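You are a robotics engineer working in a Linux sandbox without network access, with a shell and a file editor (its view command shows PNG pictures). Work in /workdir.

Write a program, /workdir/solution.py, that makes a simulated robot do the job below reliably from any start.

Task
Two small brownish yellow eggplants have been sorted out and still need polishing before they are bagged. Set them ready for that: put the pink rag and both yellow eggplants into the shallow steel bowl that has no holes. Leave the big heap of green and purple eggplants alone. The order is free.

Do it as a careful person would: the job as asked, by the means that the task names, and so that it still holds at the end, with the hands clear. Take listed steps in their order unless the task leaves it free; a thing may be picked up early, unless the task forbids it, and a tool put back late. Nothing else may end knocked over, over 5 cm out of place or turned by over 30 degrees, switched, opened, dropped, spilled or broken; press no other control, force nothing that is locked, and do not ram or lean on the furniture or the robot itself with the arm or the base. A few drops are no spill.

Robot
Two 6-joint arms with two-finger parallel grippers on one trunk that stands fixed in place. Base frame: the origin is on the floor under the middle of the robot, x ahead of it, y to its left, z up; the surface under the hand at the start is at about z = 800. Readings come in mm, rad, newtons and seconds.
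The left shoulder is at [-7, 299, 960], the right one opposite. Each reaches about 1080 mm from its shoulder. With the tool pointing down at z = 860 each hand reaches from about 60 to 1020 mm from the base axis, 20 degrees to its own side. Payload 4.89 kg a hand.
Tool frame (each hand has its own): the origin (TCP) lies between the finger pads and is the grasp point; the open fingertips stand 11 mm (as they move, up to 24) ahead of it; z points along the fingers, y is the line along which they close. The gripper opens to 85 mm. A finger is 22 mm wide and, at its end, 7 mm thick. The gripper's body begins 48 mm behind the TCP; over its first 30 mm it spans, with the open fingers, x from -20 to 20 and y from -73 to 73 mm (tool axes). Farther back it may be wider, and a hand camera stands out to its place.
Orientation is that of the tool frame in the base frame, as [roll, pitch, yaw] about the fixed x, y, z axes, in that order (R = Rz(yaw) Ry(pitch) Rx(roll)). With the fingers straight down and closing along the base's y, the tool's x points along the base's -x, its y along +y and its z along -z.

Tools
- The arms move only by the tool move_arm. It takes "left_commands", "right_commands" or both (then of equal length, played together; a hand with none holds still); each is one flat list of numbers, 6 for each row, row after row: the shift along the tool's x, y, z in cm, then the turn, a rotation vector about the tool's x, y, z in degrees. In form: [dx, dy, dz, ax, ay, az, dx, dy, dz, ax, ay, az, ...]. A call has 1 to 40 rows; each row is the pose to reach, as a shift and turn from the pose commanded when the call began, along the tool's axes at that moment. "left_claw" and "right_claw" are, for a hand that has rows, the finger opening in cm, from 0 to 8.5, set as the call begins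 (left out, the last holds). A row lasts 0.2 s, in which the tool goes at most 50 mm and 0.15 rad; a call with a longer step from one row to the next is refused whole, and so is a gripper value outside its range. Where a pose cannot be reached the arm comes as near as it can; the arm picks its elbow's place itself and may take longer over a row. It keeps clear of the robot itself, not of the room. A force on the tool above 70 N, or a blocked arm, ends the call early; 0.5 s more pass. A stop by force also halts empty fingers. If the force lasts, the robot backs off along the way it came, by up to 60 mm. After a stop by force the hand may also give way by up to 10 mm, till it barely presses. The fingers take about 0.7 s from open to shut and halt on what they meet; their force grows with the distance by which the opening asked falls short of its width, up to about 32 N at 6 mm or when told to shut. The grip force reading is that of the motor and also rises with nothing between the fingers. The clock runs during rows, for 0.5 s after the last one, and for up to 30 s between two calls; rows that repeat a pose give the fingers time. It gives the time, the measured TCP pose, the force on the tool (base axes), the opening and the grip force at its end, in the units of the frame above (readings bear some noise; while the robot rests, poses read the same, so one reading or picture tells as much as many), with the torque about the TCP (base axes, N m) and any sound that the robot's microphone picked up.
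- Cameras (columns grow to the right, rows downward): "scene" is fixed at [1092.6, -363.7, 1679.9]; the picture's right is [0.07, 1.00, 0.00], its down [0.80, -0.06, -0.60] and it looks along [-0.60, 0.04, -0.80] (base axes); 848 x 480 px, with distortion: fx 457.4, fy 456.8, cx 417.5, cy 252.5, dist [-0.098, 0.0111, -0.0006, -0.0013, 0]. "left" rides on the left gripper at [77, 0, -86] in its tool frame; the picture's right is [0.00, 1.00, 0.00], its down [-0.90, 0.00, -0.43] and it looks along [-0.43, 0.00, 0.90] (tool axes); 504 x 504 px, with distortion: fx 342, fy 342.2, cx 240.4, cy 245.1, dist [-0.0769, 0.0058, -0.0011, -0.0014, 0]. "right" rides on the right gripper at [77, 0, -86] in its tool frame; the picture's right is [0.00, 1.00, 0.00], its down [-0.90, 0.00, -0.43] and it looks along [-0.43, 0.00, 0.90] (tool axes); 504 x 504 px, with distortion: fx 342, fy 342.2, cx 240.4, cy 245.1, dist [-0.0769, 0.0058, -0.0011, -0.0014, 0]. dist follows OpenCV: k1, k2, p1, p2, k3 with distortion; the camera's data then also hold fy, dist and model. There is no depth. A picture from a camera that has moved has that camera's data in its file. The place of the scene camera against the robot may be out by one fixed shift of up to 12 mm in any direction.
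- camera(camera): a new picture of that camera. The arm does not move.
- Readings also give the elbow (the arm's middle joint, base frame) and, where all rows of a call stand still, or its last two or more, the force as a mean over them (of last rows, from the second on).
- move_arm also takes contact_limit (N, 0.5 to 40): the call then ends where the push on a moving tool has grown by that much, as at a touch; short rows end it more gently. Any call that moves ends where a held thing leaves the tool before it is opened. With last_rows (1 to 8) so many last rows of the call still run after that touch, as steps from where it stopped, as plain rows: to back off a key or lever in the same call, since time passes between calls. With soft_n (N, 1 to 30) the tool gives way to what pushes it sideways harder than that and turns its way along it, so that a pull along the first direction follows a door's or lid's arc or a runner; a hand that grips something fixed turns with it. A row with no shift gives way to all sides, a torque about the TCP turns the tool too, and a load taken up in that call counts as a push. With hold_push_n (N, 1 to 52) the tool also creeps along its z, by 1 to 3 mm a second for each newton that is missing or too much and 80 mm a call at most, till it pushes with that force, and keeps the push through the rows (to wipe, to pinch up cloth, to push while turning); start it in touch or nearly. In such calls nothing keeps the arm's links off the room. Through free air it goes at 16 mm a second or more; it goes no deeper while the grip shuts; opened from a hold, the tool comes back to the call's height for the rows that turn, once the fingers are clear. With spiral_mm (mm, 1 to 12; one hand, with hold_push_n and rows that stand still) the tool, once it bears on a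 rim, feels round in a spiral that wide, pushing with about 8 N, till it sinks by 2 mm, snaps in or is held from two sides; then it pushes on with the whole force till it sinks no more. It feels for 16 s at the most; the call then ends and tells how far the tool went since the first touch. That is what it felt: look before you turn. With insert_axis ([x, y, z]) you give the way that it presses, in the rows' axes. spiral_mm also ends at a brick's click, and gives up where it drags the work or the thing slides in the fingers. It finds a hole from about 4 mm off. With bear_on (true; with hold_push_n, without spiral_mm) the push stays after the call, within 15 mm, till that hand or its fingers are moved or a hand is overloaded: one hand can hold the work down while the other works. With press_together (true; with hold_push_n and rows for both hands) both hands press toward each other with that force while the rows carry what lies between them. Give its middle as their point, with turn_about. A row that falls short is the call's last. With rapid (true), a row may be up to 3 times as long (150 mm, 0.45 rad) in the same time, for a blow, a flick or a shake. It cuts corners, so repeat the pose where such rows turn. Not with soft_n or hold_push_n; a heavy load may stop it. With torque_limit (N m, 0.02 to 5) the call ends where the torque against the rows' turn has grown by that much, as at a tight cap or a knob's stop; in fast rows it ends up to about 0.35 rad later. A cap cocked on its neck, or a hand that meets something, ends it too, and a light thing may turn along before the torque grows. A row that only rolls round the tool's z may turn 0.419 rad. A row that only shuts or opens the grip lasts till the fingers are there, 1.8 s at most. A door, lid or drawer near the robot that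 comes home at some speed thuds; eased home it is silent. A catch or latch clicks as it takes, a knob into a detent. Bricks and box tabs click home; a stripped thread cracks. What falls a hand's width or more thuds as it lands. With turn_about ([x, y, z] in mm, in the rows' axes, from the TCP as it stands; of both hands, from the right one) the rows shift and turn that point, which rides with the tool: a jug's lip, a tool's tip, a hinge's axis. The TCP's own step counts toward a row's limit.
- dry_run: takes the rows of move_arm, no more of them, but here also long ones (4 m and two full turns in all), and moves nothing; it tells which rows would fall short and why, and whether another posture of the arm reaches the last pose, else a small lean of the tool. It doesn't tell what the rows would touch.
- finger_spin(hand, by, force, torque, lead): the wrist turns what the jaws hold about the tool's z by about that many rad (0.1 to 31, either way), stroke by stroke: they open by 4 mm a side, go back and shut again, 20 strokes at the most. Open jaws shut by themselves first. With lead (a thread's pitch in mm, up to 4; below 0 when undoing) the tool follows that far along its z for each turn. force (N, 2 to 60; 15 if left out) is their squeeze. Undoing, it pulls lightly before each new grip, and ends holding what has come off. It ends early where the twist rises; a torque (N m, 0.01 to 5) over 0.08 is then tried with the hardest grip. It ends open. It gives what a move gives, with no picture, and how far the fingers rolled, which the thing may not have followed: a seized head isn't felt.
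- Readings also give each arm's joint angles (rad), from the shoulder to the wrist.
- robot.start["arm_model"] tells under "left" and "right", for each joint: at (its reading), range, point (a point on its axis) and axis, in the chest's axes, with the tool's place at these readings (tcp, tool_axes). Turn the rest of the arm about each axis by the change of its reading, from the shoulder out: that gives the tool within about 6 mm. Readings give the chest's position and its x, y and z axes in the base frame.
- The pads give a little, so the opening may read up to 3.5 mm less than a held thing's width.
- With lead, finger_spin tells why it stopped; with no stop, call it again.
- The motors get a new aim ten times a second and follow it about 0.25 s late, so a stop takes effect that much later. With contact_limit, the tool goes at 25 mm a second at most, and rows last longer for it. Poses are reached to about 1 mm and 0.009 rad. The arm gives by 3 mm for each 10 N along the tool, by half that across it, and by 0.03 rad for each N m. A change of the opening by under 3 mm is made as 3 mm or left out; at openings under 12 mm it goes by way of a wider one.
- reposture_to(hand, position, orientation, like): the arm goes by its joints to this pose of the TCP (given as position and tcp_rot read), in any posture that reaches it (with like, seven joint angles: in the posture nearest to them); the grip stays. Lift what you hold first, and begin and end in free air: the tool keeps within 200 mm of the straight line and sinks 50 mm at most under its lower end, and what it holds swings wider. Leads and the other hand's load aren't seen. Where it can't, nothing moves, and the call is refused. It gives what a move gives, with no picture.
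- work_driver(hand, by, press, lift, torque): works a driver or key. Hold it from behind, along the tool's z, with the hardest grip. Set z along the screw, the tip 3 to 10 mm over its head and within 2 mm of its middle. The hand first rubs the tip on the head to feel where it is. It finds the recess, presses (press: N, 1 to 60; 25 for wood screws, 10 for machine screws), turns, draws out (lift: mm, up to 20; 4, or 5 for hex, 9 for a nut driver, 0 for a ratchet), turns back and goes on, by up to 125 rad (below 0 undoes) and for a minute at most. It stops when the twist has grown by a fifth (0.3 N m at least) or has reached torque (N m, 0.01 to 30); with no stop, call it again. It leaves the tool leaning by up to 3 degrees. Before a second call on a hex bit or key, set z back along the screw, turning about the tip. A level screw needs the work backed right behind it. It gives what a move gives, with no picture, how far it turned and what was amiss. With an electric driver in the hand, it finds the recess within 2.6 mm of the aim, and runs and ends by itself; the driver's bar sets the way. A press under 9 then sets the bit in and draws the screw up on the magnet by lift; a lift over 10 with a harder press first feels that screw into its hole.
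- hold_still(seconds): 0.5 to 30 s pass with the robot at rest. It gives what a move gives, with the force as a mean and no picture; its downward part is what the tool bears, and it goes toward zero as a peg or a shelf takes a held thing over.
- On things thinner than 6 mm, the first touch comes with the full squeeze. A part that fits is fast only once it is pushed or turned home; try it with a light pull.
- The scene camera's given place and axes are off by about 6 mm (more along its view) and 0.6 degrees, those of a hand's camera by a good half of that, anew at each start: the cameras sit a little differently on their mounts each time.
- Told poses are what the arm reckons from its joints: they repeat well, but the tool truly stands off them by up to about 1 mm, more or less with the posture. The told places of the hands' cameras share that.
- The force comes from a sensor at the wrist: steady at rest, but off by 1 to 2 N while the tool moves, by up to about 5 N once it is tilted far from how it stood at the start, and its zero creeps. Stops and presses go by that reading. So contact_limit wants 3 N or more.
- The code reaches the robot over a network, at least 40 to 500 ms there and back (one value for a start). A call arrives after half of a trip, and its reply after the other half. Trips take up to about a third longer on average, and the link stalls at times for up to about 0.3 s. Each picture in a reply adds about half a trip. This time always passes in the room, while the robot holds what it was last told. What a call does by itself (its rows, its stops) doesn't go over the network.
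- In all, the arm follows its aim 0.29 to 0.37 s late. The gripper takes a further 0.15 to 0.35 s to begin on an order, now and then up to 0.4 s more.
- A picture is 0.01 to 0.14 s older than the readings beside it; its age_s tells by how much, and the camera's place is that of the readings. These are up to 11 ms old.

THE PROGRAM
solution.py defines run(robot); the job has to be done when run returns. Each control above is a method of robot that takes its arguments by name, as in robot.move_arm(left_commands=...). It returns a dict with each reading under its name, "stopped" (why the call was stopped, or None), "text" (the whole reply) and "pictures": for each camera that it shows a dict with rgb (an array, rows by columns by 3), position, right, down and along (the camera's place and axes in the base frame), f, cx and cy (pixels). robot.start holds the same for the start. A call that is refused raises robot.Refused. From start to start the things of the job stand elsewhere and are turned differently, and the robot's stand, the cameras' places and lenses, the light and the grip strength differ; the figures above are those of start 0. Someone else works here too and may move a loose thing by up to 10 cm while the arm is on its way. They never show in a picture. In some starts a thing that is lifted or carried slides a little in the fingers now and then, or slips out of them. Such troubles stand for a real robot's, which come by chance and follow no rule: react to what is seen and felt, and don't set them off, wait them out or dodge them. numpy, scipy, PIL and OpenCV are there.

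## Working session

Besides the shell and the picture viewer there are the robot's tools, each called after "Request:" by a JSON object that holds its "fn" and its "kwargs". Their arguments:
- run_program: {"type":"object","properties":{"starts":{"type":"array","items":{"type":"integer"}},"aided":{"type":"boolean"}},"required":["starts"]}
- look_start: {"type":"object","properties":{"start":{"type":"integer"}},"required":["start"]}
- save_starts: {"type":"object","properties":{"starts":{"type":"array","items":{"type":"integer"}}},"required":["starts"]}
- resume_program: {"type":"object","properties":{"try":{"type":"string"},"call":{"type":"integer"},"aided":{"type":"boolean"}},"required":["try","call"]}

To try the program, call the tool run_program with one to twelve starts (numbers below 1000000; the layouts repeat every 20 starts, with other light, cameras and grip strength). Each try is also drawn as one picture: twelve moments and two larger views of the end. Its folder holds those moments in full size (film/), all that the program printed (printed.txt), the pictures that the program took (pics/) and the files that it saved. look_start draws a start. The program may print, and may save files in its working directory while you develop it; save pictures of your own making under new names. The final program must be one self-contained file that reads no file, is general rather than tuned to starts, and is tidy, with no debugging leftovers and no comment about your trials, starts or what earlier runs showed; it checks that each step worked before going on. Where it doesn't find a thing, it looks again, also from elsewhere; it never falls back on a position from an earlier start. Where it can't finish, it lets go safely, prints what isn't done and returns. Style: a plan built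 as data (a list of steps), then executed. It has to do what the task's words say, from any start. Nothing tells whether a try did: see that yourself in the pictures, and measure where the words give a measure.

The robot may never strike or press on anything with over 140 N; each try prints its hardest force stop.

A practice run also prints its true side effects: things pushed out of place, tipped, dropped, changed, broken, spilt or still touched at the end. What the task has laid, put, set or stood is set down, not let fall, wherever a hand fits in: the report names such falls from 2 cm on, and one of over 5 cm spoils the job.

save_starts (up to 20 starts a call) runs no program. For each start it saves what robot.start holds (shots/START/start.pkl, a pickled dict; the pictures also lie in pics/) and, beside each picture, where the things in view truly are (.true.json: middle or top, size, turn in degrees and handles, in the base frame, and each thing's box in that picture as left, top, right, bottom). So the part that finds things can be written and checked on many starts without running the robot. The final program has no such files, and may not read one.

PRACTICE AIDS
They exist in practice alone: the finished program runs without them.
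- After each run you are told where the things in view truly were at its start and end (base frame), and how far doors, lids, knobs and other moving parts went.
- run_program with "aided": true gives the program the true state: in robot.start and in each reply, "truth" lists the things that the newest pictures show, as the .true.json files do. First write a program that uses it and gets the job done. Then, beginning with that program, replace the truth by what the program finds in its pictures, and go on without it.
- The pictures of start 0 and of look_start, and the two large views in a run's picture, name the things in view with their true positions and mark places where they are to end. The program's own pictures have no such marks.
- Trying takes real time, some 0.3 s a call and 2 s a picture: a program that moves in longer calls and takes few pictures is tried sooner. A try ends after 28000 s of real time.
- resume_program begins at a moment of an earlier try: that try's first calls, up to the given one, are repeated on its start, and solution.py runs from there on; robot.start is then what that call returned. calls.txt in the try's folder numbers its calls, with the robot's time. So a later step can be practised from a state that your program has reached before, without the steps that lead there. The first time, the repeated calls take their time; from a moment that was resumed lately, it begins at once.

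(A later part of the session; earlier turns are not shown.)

Request:
{"fn": "run_program", "kwargs": {"starts": [2,3,7,16,17,18,4,19], "aided": true}}

```text
start 2: the program ran to its end; ended at 67 s after 51 calls; force stops 0; side effects: none; picture: runs/003_start2/film.png
truly, at the start (base frame, mm): pink rag middle [865.0, -479.0, 809.0], its own corners [[798.0, -443.0, 801.0], [803.0, -537.0, 801.0], [948.0, -504.0, 801.0], [936.0, -411.0, 801.0]], 46% lying open; scale bowl middle [469.0, -376.0, 822.0], turned -57.0 degrees; eggplant middle [432.0, -28.0, 859.0], turned -90.0 degrees; eggplant middle [304.0, -537.0, 827.0], turned 96.0 degrees; sponge middle [430.0, -30.0, 816.0]; clear bag middle [810.0, 50.0, 860.0], its own corners [[705.0, 142.0, 854.0], [668.0, 44.0, 858.0], [919.0, -39.0, 864.0], [948.0, 67.0, 861.0]], 95% lying open
truly, at the end (base frame, mm): pink rag middle [467.0, -393.0, 814.0], its own corners [[414.0, -351.0, 805.0], [416.0, -386.0, 807.0], [452.0, -440.0, 807.0], [532.0, -348.0, 812.0]], 30% lying open; scale bowl middle [469.0, -378.0, 822.0], turned -57.0 degrees; eggplant middle [472.0, -344.0, 831.0], turned -90.0 degrees; eggplant middle [468.0, -416.0, 833.0], turned 92.0 degrees; sponge middle [430.0, -30.0, 816.0]; weathered board middle [748.0, -577.0, 808.0], turned -95.0 degrees

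right -> [ 469. -416.  832.] 46.4 [469.3, -416.0, 832.1] F [0.0, 1.5, 0.4] [-0.09, 1.42, 0.57] w 45.1 0.1 None
right -> [ 469. -416. 1000.] 48.3 [468.6, -416.3, 999.8] F [-1.0, 0.8, -0.6] None w 45.1 0.0 None
    eggin [('pink ', [467.0, -392.0, 814.0]), ('scale', [469.0, -378.0, 822.0]), ('eggpl', [432.0, -28.0, 859.0]), ('eggpl', [468.0, -416.0, 833.0]), ('spong', [430.0, -30.0, 816.0])]
right -> [ 432.  -28. 1000.] 51.2 [432.9, -27.5, 1000.1] F [-0.3, -0.1, -0.4] None w 70.3 0.1 None
    egghigh [('pink ', [467.0, -392.0, 814.0]), ('scale', [469.0, -378.0, 822.0]), ('eggpl', [432.0, -28.0, 859.0]), ('eggpl', [468.0, -416.0, 833.0]), ('spong', [430.0, -30.0, 816.0])]
right -> [432. -28. 909.] 52.6 [432.0, -28.8, 908.8] F [-1.0, 0.2, 0.2] None w 70.3 0.1 None
    egglow [('pink ', [467.0, -392.0, 814.0]), ('scale', [469.0, -378.0, 822.0]), ('eggpl', [432.0, -28.0, 859.0]), ('eggpl', [468.0, -416.0, 833.0]), ('spong', [430.0, -30.0, 816.0])]
right -> [432. -28. 859.] 54.2 [432.2, -27.4, 858.7] F [-0.7, 0.7, -0.3] None w 70.3 0.0 None
    eggat [('pink ', [467.0, -392.0, 814.0]), ('scale', [469.0, -378.0, 822.0]), ('eggpl', [432.0, -28.0, 859.0]), ('eggpl', [468.0, -416.0, 833.0]), ('spong', [430.0, -30.0, 816.0])]
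right -> [432. -28. 859.] 56.2 [432.1, -28.1, 859.6] F [-0.9, 0.7, 0.0] [-0.95, 0.77, -0.15] w 30.4 16.9 None
right -> [ 469. -336.  890.] 59.5 [469.5, -335.6, 890.2] F [-0.5, 0.9, -0.7] None w 30.4 16.7 None
    eggover [('pink ', [467.0, -392.0, 814.0]), ('scale', [469.0, -378.0, 822.0]), ('eggpl', [469.0, -335.0, 890.0]), ('eggpl', [468.0, -416.0, 833.0]), ('spong', [430.0, -30.0, 816.0]), ('eggpl', [884.0, -331.0, 818.0])]
right -> [ 469. -338.  820.] 63.0 [469.4, -338.6, 832.0] F [0.6, 1.0, 1.5] None w 30.4 17.1 stopped in row 2 (right hand): the force on the tool changed by as much as was asked; the commanded pose now lies on the row's line, as far along as the tool got
right -> [ 469. -339.  832.] 64.5 [469.3, -338.7, 832.0] F [-0.4, 0.7, -0.2] [-0.33, 0.76, -0.21] w 44.9 0.1 None
right -> [ 469. -339. 1000.] 66.4 [469.5, -338.3, 999.8] F [-0.8, 0.8, -0.6] None w 44.9 0.1 None
    eggin [('pink ', [467.0, -393.0, 814.0]), ('scale', [469.0, -378.0, 822.0]), ('eggpl', [472.0, -344.0, 831.0]), ('eggpl', [468.0, -416.0, 833.0]), ('spong', [430.0, -30.0, 816.0])]
    end [('pink ', [467.0, -393.0, 814.0]), ('scale', [469.0, -378.0, 822.0]), ('eggpl', [472.0, -344.0, 831.0]), ('eggpl', [468.0, -416.0, 833.0]), ('spong', [430.0, -30.0, 816.0])]

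start 3: the program ran to its end; ended at 82 s after 51 calls; force stops 0; side effects: eggplant broken; scale bowl was pushed out of place; picture: runs/003_start3/film.png
truly, at the start (base frame, mm): pink rag middle [865.0, -429.0, 809.0], its own corners [[798.0, -394.0, 801.0], [803.0, -487.0, 801.0], [948.0, -454.0, 801.0], [936.0, -361.0, 801.0]], 46% lying open; scale bowl middle [510.0, -143.0, 822.0], turned -180.0 degrees; eggplant middle [432.0, 22.0, 859.0], turned -90.0 degrees; eggplant middle [241.0, -385.0, 827.0], turned 34.0 degrees; sponge middle [430.0, 20.0, 816.0]; dotted cloth middle [531.0, -803.0, 837.0], its own corners [[396.0, -672.0, 801.0], [410.0, -917.0, 801.0], [658.0, -937.0, 801.0], [658.0, -660.0, 801.0]], 55% lying open; clear bag middle [810.0, 100.0, 860.0], its own corners [[705.0, 192.0, 854.0], [668.0, 94.0, 858.0], [919.0, 11.0, 864.0], [948.0, 117.0, 861.0]], 95% lying open; weathered board middle [748.0, -527.0, 808.0], turned -95.0 degrees; clear bag middle [808.0, 139.0, 854.0], its own corners [[663.0, 160.0, 856.0], [692.0, 51.0, 857.0], [951.0, 118.0, 854.0], [922.0, 222.0, 838.0]], 99% lying open
truly, at the end (base frame, mm): pink rag middle [568.0, -61.0, 815.0], its own corners [[511.0, -42.0, 805.0], [525.0, -121.0, 805.0], [619.0, -53.0, 806.0], [583.0, -14.0, 809.0]], 37% lying open; scale bowl middle [566.0, -75.0, 822.0], turned -173.0 degrees; eggplant middle [554.0, -82.0, 822.0], turned -17.0 degrees; eggplant middle [241.0, -385.0, 827.0], turned 34.0 degrees; sponge middle [430.0, 20.0, 816.0]; clear bag middle [812.0, 102.0, 860.0], its own corners [[707.0, 195.0, 854.0], [670.0, 96.0, 857.0], [919.0, 12.0, 864.0], [950.0, 118.0, 860.0]], 95% lying open; welded bag block middle [826.0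, 86.0, 842.0], turned -89.0 degrees; cardboard box middle [818.0, 105.0, 868.0], turned -90.0 degrees; clear bag middle [852.0, 52.0, 857.0], its own corners [[722.0, 117.0, 856.0], [715.0, 6.0, 856.0], [978.0, -5.0, 873.0], [986.0, 92.0, 858.0]], 98% lying open; clear bag middle [810.0, 141.0, 854.0], its own corners [[665.0, 163.0, 856.0], [693.0, 54.0, 857.0], [953.0, 119.0, 854.0], [924.0, 223.0, 837.0]], 100% lying open; welded bag block middle [822.0, 84.0, 818.0], turned -90.0 degrees; clear bag middle [872.0, 104.0, 857.0], its own corners [[741.0, 40.0, 861.0], [826.0, -31.0, 861.0], [995.0, 167.0, 868.0], [915.0, 224.0, 855.0]], 96% lying open; clear bag middle [879.0, 114.0, 871.0], its own corners [[758.0, 168.0, 862.0], [752.0, 60.0, 859.0], [996.0, 73.0, 869.0], [994.0, 174.0, 867.0]], 88% lying open; clear bag middle [890.0, 94.0, 863.0], its own corners [[750.0, 91.0, 864.0], [793.0, -8.0, 864.0], [1001.0, 101.0, 893.0], [983.0, 195.0, 860.0]], 89% lying open
 got
right -> [ 502. -190.  824.] 59.0 [500.9, -190.5, 824.6] F [-0.9, -1.5, 2.8] [-0.94, -1.24, 2.1] w 45.1 0.2 None
right -> [ 502. -190. 1000.] 61.0 [501.2, -189.1, 998.5] F [0.2, 0.0, -0.4] None w 45.1 0.1 None
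    eggin [('pink ', [566.0, -74.0, 816.0]), ('scale', [566.0, -75.0, 822.0]), ('eggpl', [432.0, 22.0, 859.0]), ('eggpl', [241.0, -385.0, 827.0]), ('spong', [430.0, 20.0, 816.0]), ('eggpl', [884.0, -281.0, 818.0])]
right -> [ 432.   22. 1000.] 62.9 [431.4, 22.1, 1000.3] F [0.1, -0.6, -0.8] None w 69.9 0.1 None
    egghigh [('pink ', [566.0, -74.0, 816.0]), ('scale', [566.0, -75.0, 822.0]), ('eggpl', [432.0, 22.0, 859.0]), ('eggpl', [241.0, -385.0, 827.0]), ('spong', [430.0, 20.0, 816.0])]
right -> [432.  22. 909.] 65.7 [431.9, 22.2, 909.8] F [0.1, -0.3, 0.0] None w 69.9 0.0 None
    egglow [('pink ', [566.0, -74.0, 816.0]), ('scale', [566.0, -75.0, 822.0]), ('eggpl', [432.0, 22.0, 859.0]), ('eggpl', [241.0, -385.0, 827.0]), ('spong', [430.0, 20.0, 816.0])]
right -> [432.  22. 859.] 67.4 [432.1, 22.4, 858.8] F [0.3, -0.2, 0.4] None w 69.9 0.0 None
    eggat [('pink ', [566.0, -74.0, 816.0]), ('scale', [566.0, -75.0, 822.0]), ('eggpl', [432.0, 22.0, 859.0]), ('eggpl', [241.0, -385.0, 827.0]), ('spong', [430.0, 20.0, 816.0])]
right -> [432.  22. 859.] 70.3 [431.5, 21.2, 859.1] F [0.3, -0.2, 0.6] [0.21, 0.09, 0.66] w 25.7 20.8 None
right -> [ 510. -103.  890.] 73.3 [510.4, -102.2, 889.9] F [-0.1, -0.1, -0.4] None w 25.7 21.2 None
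    eggover [('pink ', [566.0, -74.0, 816.0]), ('scale', [566.0, -75.0, 822.0]), ('eggpl', [512.0, -100.0, 890.0]), ('eggpl', [241.0, -385.0, 827.0]), ('spong', [430.0, 20.0, 816.0]), ('eggpl', [884.0, -281.0, 818.0])]
right -> [566. -35. 820.] 78.3 [558.0, -45.5, 832.4] F [0.6, -0.5, 0.8] None w 25.7 21.0 stopped in row 3 (right hand): the force on the tool changed by as much as was asked; the commanded pose now lies on the row's line, as far along as the tool got
right -> [558. -46. 832.] 79.8 [557.0, -45.4, 831.5] F [0.1, -0.2, -0.1] [0.14, -0.16, -0.09] w 45.1 0.1 None
right -> [ 558.  -46. 1000.] 81.8 [557.4, -45.6, 1000.2] F [-0.2, -0.4, -0.8] None w 45.1 0.0 None
    eggin [('pink ', [568.0, -61.0, 815.0]), ('scale', [566.0, -75.0, 822.0]), ('eggpl', [554.0, -82.0, 822.0]), ('eggpl', [241.0, -385.0, 827.0]), ('spong', [430.0, 20.0, 816.0])]
    end [('pink ', [568.0, -61.0, 815.0]), ('scale', [566.0, -75.0, 822.0]), ('eggpl', [554.0, -82.0, 822.0]), ('eggpl', [241.0, -385.0, 827.0]), ('spong', [430.0, 20.0, 816.0])]

start 7: the program ran to its end; ended at 67 s after 51 calls; force stops 0; side effects: eggplant broken; eggplant broken; picture: runs/003_start7/film.png
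truly, at the start (base frame, mm): pink rag middle [865.0, -479.0, 809.0], its own corners [[798.0, -444.0, 801.0], [803.0, -537.0, 801.0], [948.0, -504.0, 801.0], [936.0, -411.0, 801.0]], 46% lying open; scale bowl middle [543.0, -197.0, 822.0], turned 4.0 degrees; eggplant middle [432.0, -28.0, 859.0], turned -90.0 degrees; eggplant middle [344.0, -235.0, 827.0], turned 68.0 degrees; sponge middle [430.0, -30.0, 816.0]
truly, at the end (base frame, mm): pink rag middle [542.0, -192.0, 817.0], its own corners [[478.0, -189.0, 805.0], [486.0, -233.0, 810.0], [603.0, -219.0, 809.0], [572.0, -123.0, 819.0]], 31% lying open; scale bowl middle [543.0, -197.0, 822.0], turned 4.0 degrees; eggplant middle [554.0, -135.0, 822.0], turned -64.0 degrees; eggplant middle [544.0, -235.0, 831.0], turned 68.0 degrees; sponge middle [430.0, -30.0, 816.0]; clear bag middle [810.0, 50.0, 860.0], its own corners [[705.0, 142.0, 854.0], [668.0, 44.0, 858.0], [919.0, -39.0, 864.0], [948.0, 67.0, 861.0]], 95% lying open; clear bag middle [851.0, 1.0, 858.0], its own corners [[720.0, 64.0, 856.0], [714.0, -47.0, 856.0], [976.0, -55.0, 876.0], [984.0, 41.0, 858.0]], 97% lying open; welded bag block middle [825.0, 34.0, 842.0], turned -89.0 degrees; cardboard box middle [816.0, 53.0, 868.0], turned -90.0 degrees; welded bag block middle [821.0, 32.0, 818.0], turned -90.0 degrees; clear bag middle [808.0, 89.0, 854.0], its own corners [[663.0, 110.0, 856.0], [692.0, 1.0, 857.0], [951.0, 68.0, 854.0], [922.0, 172.0, 838.0]], 99% lying open; clear bag middle [870.0, 52.0, 857.0], its own corners [[740.0, -13.0, 861.0], [825.0, -82.0, 862.0], [993.0, 116.0, 868.0], [913.0, 172.0, 859.0]], 96% lying open; clear bag middle [878.0, 63.0, 872.0], its own corners [[757.0, 116.0, 862.0], [751.0, 7.0,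 860.0], [995.0, 23.0, 871.0], [991.0, 123.0, 867.0]], 87% lying open; clear bag middle [889.0, 42.0, 864.0], its own corners [[749.0, 39.0, 865.0], [792.0, -60.0, 865.0], [999.0, 51.0, 893.0], [981.0, 143.0, 860.0]], 89% lying open; eggplant middle [884.0, -331.0, 818.0], turned -106.0 degrees; started bag middle [937.0, -257.0, 813.0], its own corners [[1048.0, -172.0, 819.0], [953.0, -119.0, 842.0], [841.0, -346.0, 822.0], [924.0, -388.0, 808.0]], 88% lying open
0.0 None
right -> [ 544. -237. 1000.] 49.9 [543.8, -237.1, 1000.2] F [-0.3, 0.2, -0.4] None w 44.7 0.0 None
    eggin [('pink ', [542.0, -187.0, 817.0]), ('scale', [543.0, -197.0, 822.0]), ('eggpl', [432.0, -28.0, 859.0]), ('eggpl', [544.0, -235.0, 831.0]), ('spong', [430.0, -30.0, 816.0]), ('eggpl', [884.0, -331.0, 818.0])]
right -> [ 432.  -28. 1000.] 51.9 [432.3, -27.5, 998.7] F [-0.2, -0.1, 0.3] None w 70.8 0.0 None
    egghigh [('pink ', [542.0, -187.0, 817.0]), ('scale', [543.0, -197.0, 822.0]), ('eggpl', [432.0, -28.0, 859.0]), ('eggpl', [544.0, -235.0, 831.0]), ('spong', [430.0, -30.0, 816.0])]
right -> [432. -28. 909.] 53.2 [431.7, -29.0, 909.5] F [0.4, -0.1, 0.3] None w 70.8 0.1 None
    egglow [('pink ', [542.0, -187.0, 817.0]), ('scale', [543.0, -197.0, 822.0]), ('eggpl', [432.0, -28.0, 859.0]), ('eggpl', [544.0, -235.0, 831.0]), ('spong', [430.0, -30.0, 816.0])]
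right -> [432. -28. 859.] 54.8 [432.7, -27.9, 858.7] F [0.0, -0.4, 0.9] None w 70.8 0.1 None
    eggat [('pink ', [542.0, -187.0, 817.0]), ('scale', [543.0, -197.0, 822.0]), ('eggpl', [432.0, -28.0, 859.0]), ('eggpl', [544.0, -235.0, 831.0]), ('spong', [430.0, -30.0, 816.0])]
right -> [432. -28. 859.] 57.5 [432.2, -27.5, 858.8] F [-0.1, -0.4, 0.5] [0.17, -0.48, 0.53] w 24.3 20.4 None
right -> [ 543. -157.  890.] 59.8 [543.3, -157.0, 890.1] F [-0.2, -0.6, 0.2] None w 24.3 20.5 None
    eggover [('pink ', [542.0, -187.0, 817.0]), ('scale', [543.0, -197.0, 822.0]), ('eggpl', [543.0, -157.0, 890.0]), ('eggpl', [544.0, -235.0, 831.0]), ('spong', [430.0, -30.0, 816.0]), ('eggpl', [884.0, -331.0, 818.0])]
right -> [ 543. -157.  820.] 63.2 [543.3, -157.1, 832.3] F [0.1, -0.1, 2.1] None w 24.3 20.1 stopped in row 2 (right hand): the force on the tool changed by as much as was asked; the commanded pose now lies on the row's line, as far along as the tool got
right -> [ 543. -157.  832.] 64.8 [543.1, -157.1, 832.4] F [0.0, -0.2, 0.8] [0.02, -0.36, 0.78] w 44.7 0.2 None
right -> [ 543. -157. 1000.] 66.7 [543.7, -157.1, 999.4] F [-0.3, -0.1, -0.3] None w 45.3 0.0 None
    eggin [('pink ', [542.0, -192.0, 817.0]), ('scale', [543.0, -197.0, 822.0]), ('eggpl', [554.0, -135.0, 822.0]), ('eggpl', [544.0, -235.0, 831.0]), ('spong', [430.0, -30.0, 816.0]), ('eggpl', [884.0, -331.0, 818.0])]
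    end [('pink ', [542.0, -192.0, 817.0]), ('scale', [543.0, -197.0, 822.0]), ('eggpl', [554.0, -135.0, 822.0]), ('eggpl', [544.0, -235.0, 831.0]), ('spong', [430.0, -30.0, 816.0]), ('eggpl', [884.0, -331.0, 818.0])]

start 16: the program ran to its end; ended at 89 s after 51 calls; force stops 0; side effects: eggplant broken; picture: runs/003_start16/film.png
truly, at the start (base frame, mm): pink rag middle [915.0, -429.0, 809.0], its own corners [[848.0, -393.0, 801.0], [853.0, -487.0, 801.0], [998.0, -454.0, 801.0], [986.0, -361.0, 801.0]], 46% lying open; scale bowl middle [585.0, -343.0, 822.0], turned -3.0 degrees; eggplant middle [482.0, 22.0, 859.0], turned -90.0 degrees; eggplant middle [450.0, -438.0, 827.0], turned -97.0 degrees; sponge middle [480.0, 20.0, 816.0]; dotted cloth middle [581.0, -802.0, 837.0], its own corners [[446.0, -672.0, 801.0], [461.0, -917.0, 801.0], [708.0, -937.0, 801.0], [708.0, -660.0, 801.0]], 55% lying open; weathered board middle [798.0, -527.0, 808.0], turned -95.0 degrees; knotted bag middle [812.0, -784.0, 896.0], turned -84.0 degrees; knotted bag middle [801.0, -773.0, 838.0], turned -99.0 degrees
truly, at the end (base frame, mm): pink rag middle [585.0, -338.0, 816.0], its own corners [[521.0, -335.0, 806.0], [523.0, -369.0, 805.0], [646.0, -351.0, 805.0], [601.0, -283.0, 806.0]], 35% lying open; scale bowl middle [585.0, -343.0, 822.0], turned -3.0 degrees; eggplant middle [590.0, -276.0, 825.0], turned -64.0 degrees; eggplant middle [586.0, -387.0, 831.0], turned -132.0 degrees; weathered board middle [798.0, -527.0, 808.0], turned -95.0 degrees; sponge middle [480.0, 20.0, 816.0]; eggplant middle [934.0, -281.0, 818.0], turned -106.0 degrees; eggplant middle [992.0, -315.0, 823.0], turned 99.0 degrees
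, [585.0, -343.0, 822.0]), ('eggpl', [482.0, 22.0, 859.0]), ('eggpl', [585.0, -387.0, 831.0]), ('eggpl', [934.0, -281.0, 818.0]), ('eggpl', [964.0, -530.0, 819.0]), ('eggpl', [992.0, -315.0, 823.0])]
right -> [ 482.   22. 1000.] 67.5 [484.3, 22.8, 999.7] F [-0.2, 0.1, -0.1] None w 70.8 0.0 None
    egghigh [('pink ', [585.0, -335.0, 817.0]), ('scale', [585.0, -343.0, 822.0]), ('eggpl', [482.0, 22.0, 859.0]), ('spong', [480.0, 20.0, 816.0])]
right -> [482.  22. 909.] 69.7 [482.2, 21.9, 909.4] F [0.4, 0.1, 0.0] None w 70.8 0.0 None
    egglow [('pink ', [585.0, -335.0, 817.0]), ('scale', [585.0, -343.0, 822.0]), ('eggpl', [482.0, 22.0, 859.0]), ('spong', [480.0, 20.0, 816.0])]
right -> [482.  22. 859.] 72.2 [481.6, 21.8, 858.9] F [0.1, 0.3, 0.0] None w 70.8 0.1 None
    eggat [('pink ', [585.0, -335.0, 817.0]), ('scale', [585.0, -343.0, 822.0]), ('eggpl', [482.0, 22.0, 859.0]), ('spong', [480.0, 20.0, 816.0])]
right -> [482.  22. 859.] 75.7 [482.4, 22.1, 858.9] F [-0.2, 0.2, 0.4] [-0.13, 0.16, 0.47] w 28.0 23.4 None
right -> [ 585. -303.  890.] 79.6 [584.6, -303.2, 889.8] F [-0.1, 0.5, -0.4] None w 28.0 23.5 None
    eggover [('pink ', [585.0, -335.0, 817.0]), ('scale', [585.0, -343.0, 822.0]), ('eggpl', [584.0, -303.0, 890.0]), ('eggpl', [585.0, -387.0, 831.0]), ('spong', [480.0, 20.0, 816.0]), ('eggpl', [934.0, -281.0, 818.0]), ('eggpl', [992.0, -315.0, 823.0]), ('eggpl', [964.0, -530.0, 819.0]), ('eggpl', [1034.0, -326.0, 814.0]), ('eggpl', [1029.0, -360.0, 820.0]), ('eggpl', [1021.0, -303.0, 821.0])]
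right -> [ 585. -303.  820.] 83.9 [584.8, -302.5, 832.3] F [0.4, 0.1, 1.2] None w 28.0 23.7 stopped in row 2 (right hand): the force on the tool changed by as much as was asked; the commanded pose now lies on the row's line, as far along as the tool got
right -> [ 585. -302.  832.] 85.9 [584.8, -302.4, 832.4] F [-0.2, -0.1, 0.3] [-0.14, -0.13, 0.12] w 45.2 0.1 None
right -> [ 585. -302. 1000.] 88.2 [584.1, -303.2, 999.4] F [-0.2, 0.0, -0.6] None w 45.2 0.1 None
    eggin [('pink ', [585.0, -338.0, 816.0]), ('scale', [585.0, -343.0, 822.0]), ('eggpl', [590.0, -276.0, 825.0]), ('eggpl', [586.0, -387.0, 831.0]), ('spong', [480.0, 20.0, 816.0]), ('eggpl', [934.0, -281.0, 818.0]), ('eggpl', [992.0, -315.0, 823.0])]
    end [('pink ', [585.0, -338.0, 816.0]), ('scale', [585.0, -343.0, 822.0]), ('eggpl', [590.0, -276.0, 825.0]), ('eggpl', [586.0, -387.0, 831.0]), ('spong', [480.0, 20.0, 816.0]), ('eggpl', [934.0, -281.0, 818.0]), ('eggpl', [992.0, -315.0, 823.0])]

start 17: the program ran to its end; ended at 83 s after 51 calls; force stops 0; side effects: eggplant broken; eggplant broken; picture: runs/003_start17/film.png
truly, at the start (base frame, mm): pink rag middle [965.0, -479.0, 809.0], its own corners [[898.0, -443.0, 801.0], [903.0, -537.0, 801.0], [1048.0, -504.0, 801.0], [1036.0, -411.0, 801.0]], 46% lying open; scale bowl middle [521.0, -418.0, 822.0], turned -75.0 degrees; eggplant middle [532.0, -28.0, 859.0], turned -90.0 degrees; eggplant middle [377.0, -413.0, 827.0], turned -20.0 degrees; sponge middle [530.0, -30.0, 816.0]; dotted cloth middle [631.0, -852.0, 837.0], its own corners [[496.0, -722.0, 801.0], [511.0, -967.0, 801.0], [758.0, -987.0, 801.0], [758.0, -710.0, 801.0]], 55% lying open
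truly, at the end (base frame, mm): pink rag middle [521.0, -417.0, 816.0], its own corners [[457.0, -405.0, 805.0], [487.0, -469.0, 807.0], [580.0, -439.0, 807.0], [545.0, -361.0, 811.0]], 36% lying open; scale bowl middle [521.0, -418.0, 822.0], turned -75.0 degrees; eggplant middle [518.0, -350.0, 826.0], turned -108.0 degrees; eggplant middle [530.0, -479.0, 820.0], turned 16.0 degrees; sponge middle [530.0, -30.0, 816.0]; weathered board middle [848.0, -577.0, 808.0], turned -95.0 degrees
d; the commanded pose now lies on the row's line, as far along as the tool got
right -> [ 522. -458.  832.] 57.4 [520.6, -458.3, 832.0] F [0.2, 0.2, 0.2] [0.19, 0.34, 0.28] w 44.8 0.1 None
right -> [ 522. -458. 1000.] 59.5 [520.5, -457.3, 999.0] F [0.4, 0.1, 0.0] None w 44.8 0.1 None
    eggin [('pink ', [521.0, -414.0, 816.0]), ('scale', [521.0, -418.0, 822.0]), ('eggpl', [532.0, -28.0, 859.0]), ('eggpl', [530.0, -479.0, 820.0])]
right -> [ 532.  -28. 1000.] 63.0 [531.8, -28.1, 1001.6] F [0.3, -0.4, -0.2] None w 70.0 0.1 None
    egghigh [('pink ', [521.0, -414.0, 816.0]), ('scale', [521.0, -418.0, 822.0]), ('eggpl', [532.0, -28.0, 859.0]), ('eggpl', [530.0, -479.0, 820.0]), ('spong', [530.0, -30.0, 816.0])]
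right -> [532. -28. 909.] 65.0 [532.5, -27.7, 909.0] F [0.9, 0.0, -0.1] None w 70.0 0.0 None
    egglow [('pink ', [521.0, -414.0, 816.0]), ('scale', [521.0, -418.0, 822.0]), ('eggpl', [532.0, -28.0, 859.0]), ('eggpl', [530.0, -479.0, 820.0]), ('spong', [530.0, -30.0, 816.0])]
right -> [532. -28. 859.] 67.1 [531.5, -28.6, 858.4] F [0.4, 0.2, 0.5] None w 70.0 0.1 None
    eggat [('pink ', [521.0, -414.0, 816.0]), ('scale', [521.0, -418.0, 822.0]), ('eggpl', [532.0, -28.0, 859.0]), ('eggpl', [530.0, -479.0, 820.0]), ('spong', [530.0, -30.0, 816.0])]
right -> [532. -28. 859.] 70.3 [531.9, -27.9, 859.5] F [0.4, -0.4, 0.7] [0.53, -0.26, 0.63] w 27.6 30.6 None
right -> [ 521. -378.  890.] 74.0 [520.3, -378.3, 889.5] F [0.3, -0.1, 0.0] None w 27.6 30.2 None
    eggover [('pink ', [521.0, -414.0, 816.0]), ('scale', [521.0, -418.0, 822.0]), ('eggpl', [520.0, -378.0, 889.0]), ('eggpl', [530.0, -479.0, 820.0]), ('spong', [530.0, -30.0, 816.0])]
right -> [ 521. -378.  820.] 77.8 [520.9, -377.4, 832.8] F [0.6, -0.2, 1.2] None w 27.6 30.3 stopped in row 2 (right hand): the force on the tool changed by as much as was asked; the commanded pose now lies on the row's line, as far along as the tool got
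right -> [ 521. -377.  833.] 79.6 [520.9, -377.4, 832.8] F [0.0, -0.3, 0.1] [0.0, -0.34, 0.12] w 44.8 0.1 None
right -> [ 521. -377. 1000.] 81.7 [519.7, -377.3, 1000.0] F [0.3, -0.1, -0.5] None w 44.8 0.0 None
    eggin [('pink ', [521.0, -417.0, 816.0]), ('scale', [521.0, -418.0, 822.0]), ('eggpl', [518.0, -350.0, 826.0]), ('eggpl', [530.0, -479.0, 820.0]), ('spong', [530.0, -30.0, 816.0])]
    end [('pink ', [521.0, -417.0, 816.0]), ('scale', [521.0, -418.0, 822.0]), ('eggpl', [518.0, -350.0, 826.0]), ('eggpl', [530.0, -479.0, 820.0]), ('spong', [530.0, -30.0, 816.0])]

start 18: the program ran to its end; ended at 77 s after 51 calls; force stops 0; side effects: eggplant broken; picture: runs/003_start18/film.png
truly, at the start (base frame, mm): pink rag middle [915.0, -429.0, 809.0], its own corners [[848.0, -393.0, 801.0], [853.0, -487.0, 801.0], [998.0, -454.0, 801.0], [986.0, -361.0, 801.0]], 46% lying open; scale bowl middle [582.0, -416.0, 822.0], turned 101.0 degrees; eggplant middle [482.0, 22.0, 859.0], turned -90.0 degrees; eggplant middle [312.0, -299.0, 827.0], turned -129.0 degrees; sponge middle [480.0, 20.0, 816.0]; dotted cloth middle [581.0, -802.0, 837.0], its own corners [[446.0, -672.0, 801.0], [461.0, -917.0, 801.0], [708.0, -937.0, 801.0], [708.0, -660.0, 801.0]], 55% lying open
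truly, at the end (base frame, mm): pink rag middle [579.0, -412.0, 815.0], its own corners [[523.0, -386.0, 805.0], [532.0, -470.0, 815.0], [629.0, -399.0, 805.0], [603.0, -372.0, 808.0]], 33% lying open; scale bowl middle [582.0, -416.0, 822.0], turned 101.0 degrees; eggplant middle [585.0, -348.0, 825.0], turned -63.0 degrees; eggplant middle [582.0, -455.0, 833.0], turned -131.0 degrees; weathered board middle [798.0, -527.0, 808.0], turned -95.0 degrees; eggplant middle [934.0, -281.0, 818.0], turned -106.0 degrees; eggplant middle [964.0, -530.0, 819.0], turned 11.0 degrees; sponge middle [480.0, 20.0, 816.0]; eggplant middle [992.0, -315.0, 823.0], turned 99.0 degrees
truly, parts that move: right low cupboard door turns from 0 (shut) to 108 (open) degrees: 0 at the start, 0 to 0 on the way, 0 at the end
[482.0, 22.0, 859.0]), ('eggpl', [582.0, -454.0, 833.0]), ('eggpl', [964.0, -530.0, 819.0]), ('eggpl', [934.0, -281.0, 818.0])]
right -> [ 482.   22. 1000.] 59.0 [484.1, 21.3, 999.5] F [-0.6, -0.3, -0.1] None w 70.8 0.2 None
    egghigh [('pink ', [578.0, -412.0, 816.0]), ('scale', [582.0, -416.0, 822.0]), ('eggpl', [482.0, 22.0, 859.0]), ('eggpl', [582.0, -454.0, 833.0]), ('spong', [480.0, 20.0, 816.0])]
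right -> [482.  22. 909.] 61.4 [482.1, 21.9, 909.6] F [-1.0, -0.2, -0.3] None w 70.8 0.1 None
    egglow [('pink ', [578.0, -412.0, 816.0]), ('scale', [582.0, -416.0, 822.0]), ('eggpl', [482.0, 22.0, 859.0]), ('eggpl', [582.0, -454.0, 833.0]), ('spong', [480.0, 20.0, 816.0])]
right -> [482.  22. 859.] 63.1 [481.0, 22.5, 858.8] F [-0.9, 0.3, 0.9] None w 70.8 0.1 None
    eggat [('pink ', [578.0, -412.0, 816.0]), ('scale', [582.0, -416.0, 822.0]), ('eggpl', [482.0, 22.0, 859.0]), ('eggpl', [582.0, -454.0, 833.0]), ('spong', [480.0, 20.0, 816.0])]
right -> [482.  22. 859.] 65.9 [482.2, 21.4, 859.1] F [-1.3, -1.0, 0.6] [-1.04, -0.47, 0.68] w 27.9 27.5 None
right -> [ 582. -376.  890.] 69.9 [580.8, -375.3, 890.1] F [-0.3, 0.1, 0.0] None w 27.9 27.3 None
    eggover [('pink ', [578.0, -412.0, 816.0]), ('scale', [582.0, -416.0, 822.0]), ('eggpl', [580.0, -375.0, 890.0]), ('eggpl', [582.0, -454.0, 833.0]), ('eggpl', [934.0, -281.0, 818.0]), ('spong', [480.0, 20.0, 816.0]), ('eggpl', [964.0, -530.0, 819.0]), ('eggpl', [992.0, -315.0, 823.0])]
right -> [ 582. -376.  820.] 73.5 [582.4, -375.8, 832.3] F [-0.1, -0.3, 1.9] None w 27.9 27.9 stopped in row 2 (right hand): the force on the tool changed by as much as was asked; the commanded pose now lies on the row's line, as far along as the tool got
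right -> [ 582. -376.  832.] 75.0 [582.3, -375.9, 832.4] F [0.0, 0.0, 0.5] [0.02, -0.04, 0.52] w 45.1 0.0 None
right -> [ 582. -376. 1000.] 77.0 [583.2, -375.8, 999.3] F [-0.8, 0.1, -0.2] None w 45.1 0.0 None
    eggin [('pink ', [579.0, -412.0, 815.0]), ('scale', [582.0, -416.0, 822.0]), ('eggpl', [585.0, -348.0, 825.0]), ('eggpl', [582.0, -455.0, 833.0]), ('eggpl', [934.0, -281.0, 818.0]), ('eggpl', [964.0, -530.0, 819.0]), ('spong', [480.0, 20.0, 816.0]), ('eggpl', [992.0, -315.0, 823.0])]
    end [('pink ', [579.0, -412.0, 815.0]), ('scale', [582.0, -416.0, 822.0]), ('eggpl', [585.0, -348.0, 825.0]), ('eggpl', [582.0, -455.0, 833.0]), ('eggpl', [934.0, -281.0, 818.0]), ('eggpl', [964.0, -530.0, 819.0]), ('spong', [480.0, 20.0, 816.0]), ('eggpl', [992.0, -315.0, 823.0])]

start 4: the program ran to its end; ended at 75 s after 51 calls; force stops 0; side effects: none; picture: runs/003_start4/film.png
truly, at the start (base frame, mm): pink rag middle [915.0, -479.0, 809.0], its own corners [[848.0, -444.0, 801.0], [853.0, -537.0, 801.0], [998.0, -504.0, 801.0], [986.0, -411.0, 801.0]], 46% lying open; scale bowl middle [437.0, -364.0, 822.0], turned 104.0 degrees; eggplant middle [482.0, -28.0, 859.0], turned -90.0 degrees; eggplant middle [584.0, -579.0, 827.0], turned -1.0 degrees; sponge middle [480.0, -30.0, 816.0]
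truly, at the end (base frame, mm): pink rag middle [440.0, -361.0, 816.0], its own corners [[384.0, -327.0, 805.0], [398.0, -414.0, 805.0], [473.0, -407.0, 805.0], [466.0, -343.0, 808.0]], 33% lying open; scale bowl middle [437.0, -364.0, 822.0], turned 104.0 degrees; eggplant middle [444.0, -298.0, 825.0], turned -63.0 degrees; eggplant middle [436.0, -403.0, 831.0], turned -3.0 degrees; sponge middle [480.0, -30.0, 816.0]
w's line, as far along as the tool got
right -> [ 437. -405.  832.] 54.6 [436.9, -404.7, 832.4] F [0.0, 0.3, 0.3] [-0.28, 0.16, 0.26] w 45.2 0.0 None
right -> [ 437. -405. 1000.] 56.6 [436.9, -404.1, 999.6] F [-0.6, -0.3, -0.1] None w 45.2 0.1 None
    eggin [('pink ', [438.0, -359.0, 817.0]), ('scale', [437.0, -364.0, 822.0]), ('eggpl', [482.0, -28.0, 859.0]), ('eggpl', [436.0, -403.0, 831.0]), ('spong', [480.0, -30.0, 816.0])]
right -> [ 482.  -28. 1000.] 59.4 [482.5, -27.9, 998.6] F [-0.5, -1.0, 0.3] None w 70.5 0.1 None
    egghigh [('pink ', [438.0, -359.0, 817.0]), ('scale', [437.0, -364.0, 822.0]), ('eggpl', [482.0, -28.0, 859.0]), ('eggpl', [436.0, -403.0, 831.0]), ('spong', [480.0, -30.0, 816.0])]
right -> [482. -28. 909.] 60.8 [482.1, -27.7, 909.4] F [-0.3, 0.1, 0.9] None w 70.5 0.0 None
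    egglow [('pink ', [438.0, -359.0, 817.0]), ('scale', [437.0, -364.0, 822.0]), ('eggpl', [482.0, -28.0, 859.0]), ('eggpl', [436.0, -403.0, 831.0]), ('spong', [480.0, -30.0, 816.0])]
right -> [482. -28. 859.] 62.6 [483.0, -28.1, 858.3] F [-0.6, 0.1, 0.4] None w 70.5 0.0 None
    eggat [('pink ', [438.0, -359.0, 817.0]), ('scale', [437.0, -364.0, 822.0]), ('eggpl', [482.0, -28.0, 859.0]), ('eggpl', [436.0, -403.0, 831.0]), ('spong', [480.0, -30.0, 816.0])]
right -> [482. -28. 859.] 64.8 [481.3, -28.1, 859.4] F [-0.6, -0.2, 0.6] [-0.43, -0.09, 0.49] w 29.9 19.2 None
right -> [ 437. -324.  890.] 67.9 [436.1, -323.9, 889.0] F [-0.6, 0.5, 0.1] None w 29.9 19.3 None
    eggover [('pink ', [438.0, -359.0, 817.0]), ('scale', [437.0, -364.0, 822.0]), ('eggpl', [436.0, -323.0, 889.0]), ('eggpl', [436.0, -403.0, 831.0]), ('spong', [480.0, -30.0, 816.0])]
right -> [ 437. -324.  820.] 71.5 [437.1, -324.2, 832.4] F [0.3, -0.3, 1.8] None w 29.9 20.2 stopped in row 2 (right hand): the force on the tool changed by as much as was asked; the commanded pose now lies on the row's line, as far along as the tool got
right -> [ 437. -324.  832.] 73.1 [437.1, -324.2, 832.4] F [-0.1, -0.3, 0.8] [0.0, -0.21, 0.69] w 44.7 0.0 None
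right -> [ 437. -324. 1000.] 75.0 [437.3, -324.1, 1000.1] F [-0.1, 0.2, 0.1] None w 44.7 0.1 None
    eggin [('pink ', [440.0, -361.0, 816.0]), ('scale', [437.0, -364.0, 822.0]), ('eggpl', [444.0, -298.0, 825.0]), ('eggpl', [436.0, -403.0, 831.0]), ('spong', [480.0, -30.0, 816.0])]
    end [('pink ', [440.0, -361.0, 816.0]), ('scale', [437.0, -364.0, 822.0]), ('eggpl', [444.0, -298.0, 825.0]), ('eggpl', [436.0, -403.0, 831.0]), ('spong', [480.0, -30.0, 816.0])]

start 19: the program ran to its end; ended at 65 s after 51 calls; force stops 0; side effects: none; picture: runs/003_start19/film.png
truly, at the start (base frame, mm): pink rag middle [865.0, -479.0, 809.0], its own corners [[798.0, -444.0, 801.0], [803.0, -537.0, 801.0], [948.0, -504.0, 801.0], [936.0, -411.0, 801.0]], 46% lying open; scale bowl middle [517.0, -271.0, 822.0], turned 148.0 degrees; eggplant middle [432.0, -28.0, 859.0], turned -90.0 degrees; eggplant middle [288.0, -253.0, 827.0], turned 94.0 degrees; sponge middle [430.0, -30.0, 816.0]; clear bag middle [810.0, 50.0, 860.0], its own corners [[705.0, 142.0, 854.0], [668.0, 44.0, 858.0], [919.0, -39.0, 864.0], [948.0, 67.0, 861.0]], 95% lying open; clear bag middle [808.0, 89.0, 854.0], its own corners [[663.0, 110.0, 856.0], [692.0, 1.0, 857.0], [951.0, 68.0, 854.0], [922.0, 172.0, 838.0]], 99% lying open; cardboard box middle [816.0, 53.0, 868.0], turned -90.0 degrees; welded bag block middle [825.0, 34.0, 842.0], turned -89.0 degrees; clear bag middle [851.0, 1.0, 858.0], its own corners [[720.0, 64.0, 856.0], [714.0, -47.0, 856.0], [976.0, -55.0, 876.0], [984.0, 41.0, 858.0]], 97% lying open; welded bag block middle [821.0, 32.0, 818.0], turned -90.0 degrees; clear bag middle [870.0, 52.0, 857.0], its own corners [[740.0, -13.0, 861.0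], [825.0, -82.0, 862.0], [993.0, 116.0, 868.0], [913.0, 172.0, 859.0]], 96% lying open; clear bag middle [878.0, 63.0, 872.0], its own corners [[757.0, 116.0, 862.0], [751.0, 7.0, 860.0], [995.0, 23.0, 871.0], [991.0, 123.0, 867.0]], 87% lying open; clear bag middle [889.0, 42.0, 864.0], its own corners [[749.0, 39.0, 865.0], [792.0, -60.0, 865.0], [999.0, 51.0, 893.0], [981.0, 143.0, 860.0]], 89% lying open; weathered board middle [748.0, -577.0, 808.0], turned -95.0 degrees; dotted cloth middle [531.0, -853.0, 837.0], its own corners [[396.0, -722.0, 801.0], [410.0, -967.0, 801.0], [658.0, -987.0, 801.0], [658.0, -710.0, 801.0]], 55% lying open
truly, at the end (base frame, mm): pink rag middle [514.0, -266.0, 816.0], its own corners [[451.0, -244.0, 811.0], [466.0, -296.0, 805.0], [557.0, -251.0, 805.0], [521.0, -207.0, 807.0]], 32% lying open; scale bowl middle [517.0, -271.0, 822.0], turned 148.0 degrees; eggplant middle [483.0, -235.0, 824.0], turned -95.0 degrees; eggplant middle [517.0, -310.0, 831.0], turned 94.0 degrees; sponge middle [430.0, -30.0, 816.0]; clear bag middle [810.0, 50.0, 860.0], its own corners [[705.0, 142.0, 854.0], [668.0, 44.0, 858.0], [919.0, -39.0, 864.0], [948.0, 67.0, 861.0]], 95% lying open; clear bag middle [851.0, 1.0, 858.0], its own corners [[720.0, 64.0, 856.0], [714.0, -47.0, 856.0], [976.0, -55.0, 876.0], [984.0, 41.0, 858.0]], 97% lying open; eggplant middle [884.0, -331.0, 818.0], turned -106.0 degrees; welded bag block middle [825.0, 34.0, 842.0], turned -89.0 degrees; welded bag block middle [821.0, 32.0, 818.0], turned -90.0 degrees; cardboard box middle [816.0, 53.0, 868.0], turned -90.0 degrees
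 -311. 1000.] 48.2 [516.1, -311.0, 999.7] F [0.4, 0.1, -0.4] None w 45.6 0.1 None
    eggin [('pink ', [514.0, -264.0, 817.0]), ('scale', [517.0, -271.0, 822.0]), ('eggpl', [432.0, -28.0, 859.0]), ('eggpl', [517.0, -310.0, 831.0]), ('spong', [430.0, -30.0, 816.0]), ('eggpl', [884.0, -331.0, 818.0])]
right -> [ 432.  -28. 1000.] 50.6 [432.3, -27.6, 1000.6] F [0.1, -0.4, 0.0] None w 70.5 0.1 None
    egghigh [('pink ', [514.0, -264.0, 817.0]), ('scale', [517.0, -271.0, 822.0]), ('eggpl', [432.0, -28.0, 859.0]), ('eggpl', [517.0, -310.0, 831.0]), ('spong', [430.0, -30.0, 816.0])]
right -> [432. -28. 909.] 52.0 [432.5, -27.9, 909.1] F [-0.1, 0.0, 0.1] None w 70.5 0.1 None
    egglow [('pink ', [514.0, -264.0, 817.0]), ('scale', [517.0, -271.0, 822.0]), ('eggpl', [432.0, -28.0, 859.0]), ('eggpl', [517.0, -310.0, 831.0]), ('spong', [430.0, -30.0, 816.0])]
right -> [432. -28. 859.] 53.6 [431.8, -27.6, 858.4] F [0.1, 0.1, 0.2] None w 70.5 0.1 None
    eggat [('pink ', [514.0, -264.0, 817.0]), ('scale', [517.0, -271.0, 822.0]), ('eggpl', [432.0, -28.0, 859.0]), ('eggpl', [517.0, -310.0, 831.0]), ('spong', [430.0, -30.0, 816.0])]
right -> [432. -28. 859.] 55.5 [431.5, -28.7, 859.5] F [0.2, 0.2, 0.4] [0.2, 0.18, 0.33] w 30.0 17.9 None
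right -> [ 517. -231.  890.] 58.3 [517.7, -231.3, 890.4] F [0.1, 0.9, -0.3] None w 30.0 17.5 None
    eggover [('pink ', [514.0, -264.0, 817.0]), ('scale', [517.0, -271.0, 822.0]), ('eggpl', [517.0, -231.0, 890.0]), ('eggpl', [517.0, -310.0, 831.0]), ('spong', [430.0, -30.0, 816.0]), ('eggpl', [884.0, -331.0, 818.0]), ('eggpl', [942.0, -365.0, 823.0])]
right -> [ 517. -231.  820.] 61.7 [517.0, -230.5, 832.2] F [0.5, 0.8, 1.8] None w 30.0 17.7 stopped in row 2 (right hand): the force on the tool changed by as much as was asked; the commanded pose now lies on the row's line, as far along as the tool got
right -> [ 517. -230.  832.] 63.2 [516.9, -230.6, 832.3] F [0.2, -0.1, 1.2] [0.23, 0.02, 1.12] w 45.6 0.0 None
right -> [ 517. -230. 1000.] 65.1 [516.5, -230.7, 999.4] F [0.2, -0.2, -0.5] None w 45.6 0.0 None
    eggin [('pink ', [514.0, -266.0, 816.0]), ('scale', [517.0, -271.0, 822.0]), ('eggpl', [483.0, -235.0, 824.0]), ('eggpl', [517.0, -310.0, 831.0]), ('spong', [430.0, -30.0, 816.0]), ('eggpl', [884.0, -331.0, 818.0])]
    end [('pink ', [514.0, -266.0, 816.0]), ('scale', [517.0, -271.0, 822.0]), ('eggpl', [483.0, -235.0, 824.0]), ('eggpl', [517.0, -310.0, 831.0]), ('spong', [430.0, -30.0, 816.0]), ('eggpl', [884.0, -331.0, 818.0])]
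```

```bash
cd /workdir; for s in 2 3 7 16 17 18 4 19; do echo "== $s"; grep -A1 eggat runs/003_start$s/printed.txt | grep -o ' w .*' ; grep -A1 'raglow' runs/003_start$s/printed.txt >/dev/null;  grep -i -E 'short|reach' runs/003_start$s/printed.txt | cut -c1-250; done; echo; grep -v '^    ' runs/003_start3/printed.txt | cut -c1-230 | sed -n 8,30p
```

```text
== 2
 w 28.8 16.6 None
 w 30.4 16.9 None
every row is in reach
== 3
 w 20.0 0.2 None
 w 25.7 20.8 None
every row is in reach
== 7
 w 25.2 31.9 None
 w 24.3 20.4 None
every row is in reach
== 16
 w 27.2 22.1 None
 w 28.0 23.4 None
every row is in reach
== 17
 w 26.4 21.2 None
 w 27.6 30.6 None
every row is in reach
== 18
 w 27.3 20.3 None
 w 27.9 27.5 None
every row is in reach
== 4
 w 27.6 21.7 None
 w 29.9 19.2 None
every row is in reach
== 19
 w 27.9 19.4 None
 w 30.0 17.9 None
every row is in reach

right -> [ 865. -429.  805.] 16.1 [865.2, -429.1, 821.3] F [0.1, 0.0, 2.2] None w 60.5 0.5 stopped in row 1 (right hand): the force on the tool changed by as much as was asked; the commanded pose now lies on the row's line, as far
right -> [ 865. -429.  821.] 19.3 [865.9, -429.2, 826.4] F [-0.2, 0.4, 6.5] [0.05, 0.12, 6.99] w 4.1 5.2 None
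right -> [ 865. -429.  950.] 21.5 [864.6, -428.7, 946.2] F [0.4, 0.1, -0.7] None w 3.5 4.8 None
right -> [ 510. -143.  950.] 25.6 [510.6, -142.3, 950.3] F [0.2, 0.5, 0.2] None w 3.5 4.5 None
right -> [ 510. -143.  850.] 28.2 [510.4, -142.5, 850.3] F [0.2, 0.1, 0.8] None w 3.5 4.1 None
right -> [ 510. -143.  820.] 30.1 [510.4, -142.9, 831.8] F [0.2, -0.1, 2.5] None w 3.5 4.2 stopped in row 1 (right hand): the force on the tool changed by as much as was asked; the commanded pose now lies on the row's line, as far
right -> [ 510. -143.  832.] 32.3 [510.4, -142.9, 831.7] F [0.4, 0.0, 0.4] [0.29, 0.09, 0.4] w 50.0 0.1 None
right -> [ 510. -143. 1000.] 34.3 [509.6, -143.2, 999.8] F [0.2, -0.5, -0.4] None w 50.0 0.0 None
right -> [ 241. -385. 1000.] 37.1 [244.1, -383.2, 998.8] F [0.5, -0.3, -0.6] None w 69.9 0.1 None
right -> [ 241. -385.  877.] 38.2 [242.3, -384.5, 967.8] F [0.4, -0.7, 0.1] None w 69.9 0.1 None
right -> [ 241. -385.  827.] 39.6 [242.7, -384.7, 939.9] F [0.0, 0.1, 0.3] None w 69.9 0.1 None
right -> [ 241. -385.  827.] 41.5 [242.0, -384.4, 931.6] F [0.2, -0.1, 0.2] None w 20.0 0.2 None
right -> [ 510. -183.  890.] 42.5 [242.0, -384.4, 931.6] F [0.1, -0.3, 0.2] None w 20.0 0.1 None
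right -> [ 510. -183.  820.] 57.4 [501.6, -190.0, 823.9] F [0.2, 0.2, 0.1] None w 20.0 0.1 stopped in row 8 (right hand): the force on the tool changed by as much as was asked; the commanded pose now lies on the row's line, as far
right -> [ 502. -190.  824.] 59.0 [500.9, -190.5, 824.6] F [-0.9, -1.5, 2.8] [-0.94, -1.24, 2.1] w 45.1 0.2 None
right -> [ 502. -190. 1000.] 61.0 [501.2, -189.1, 998.5] F [0.2, 0.0, -0.4] None w 45.1 0.1 None
right -> [ 432.   22. 1000.] 62.9 [431.4, 22.1, 1000.3] F [0.1, -0.6, -0.8] None w 69.9 0.1 None
right -> [432.  22. 909.] 65.7 [431.9, 22.2, 909.8] F [0.1, -0.3, 0.0] None w 69.9 0.0 None
right -> [432.  22. 859.] 67.4 [432.1, 22.4, 858.8] F [0.3, -0.2, 0.4] None w 69.9 0.0 None
right -> [432.  22. 859.] 70.3 [431.5, 21.2, 859.1] F [0.3, -0.2, 0.6] [0.21, 0.09, 0.66] w 25.7 20.8 None
right -> [ 510. -103.  890.] 73.3 [510.4, -102.2, 889.9] F [-0.1, -0.1, -0.4] None w 25.7 21.2 None
right -> [566. -35. 820.] 78.3 [558.0, -45.5, 832.4] F [0.6, -0.5, 0.8] None w 25.7 21.0 stopped in row 3 (right hand): the force on the tool changed by as much as was asked; the commanded pose now lies on the row's line, as far a
right -> [558. -46. 832.] 79.8 [557.0, -45.4, 831.5] F [0.1, -0.2, -0.1] [0.14, -0.16, -0.09] w 45.1 0.1 None
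```

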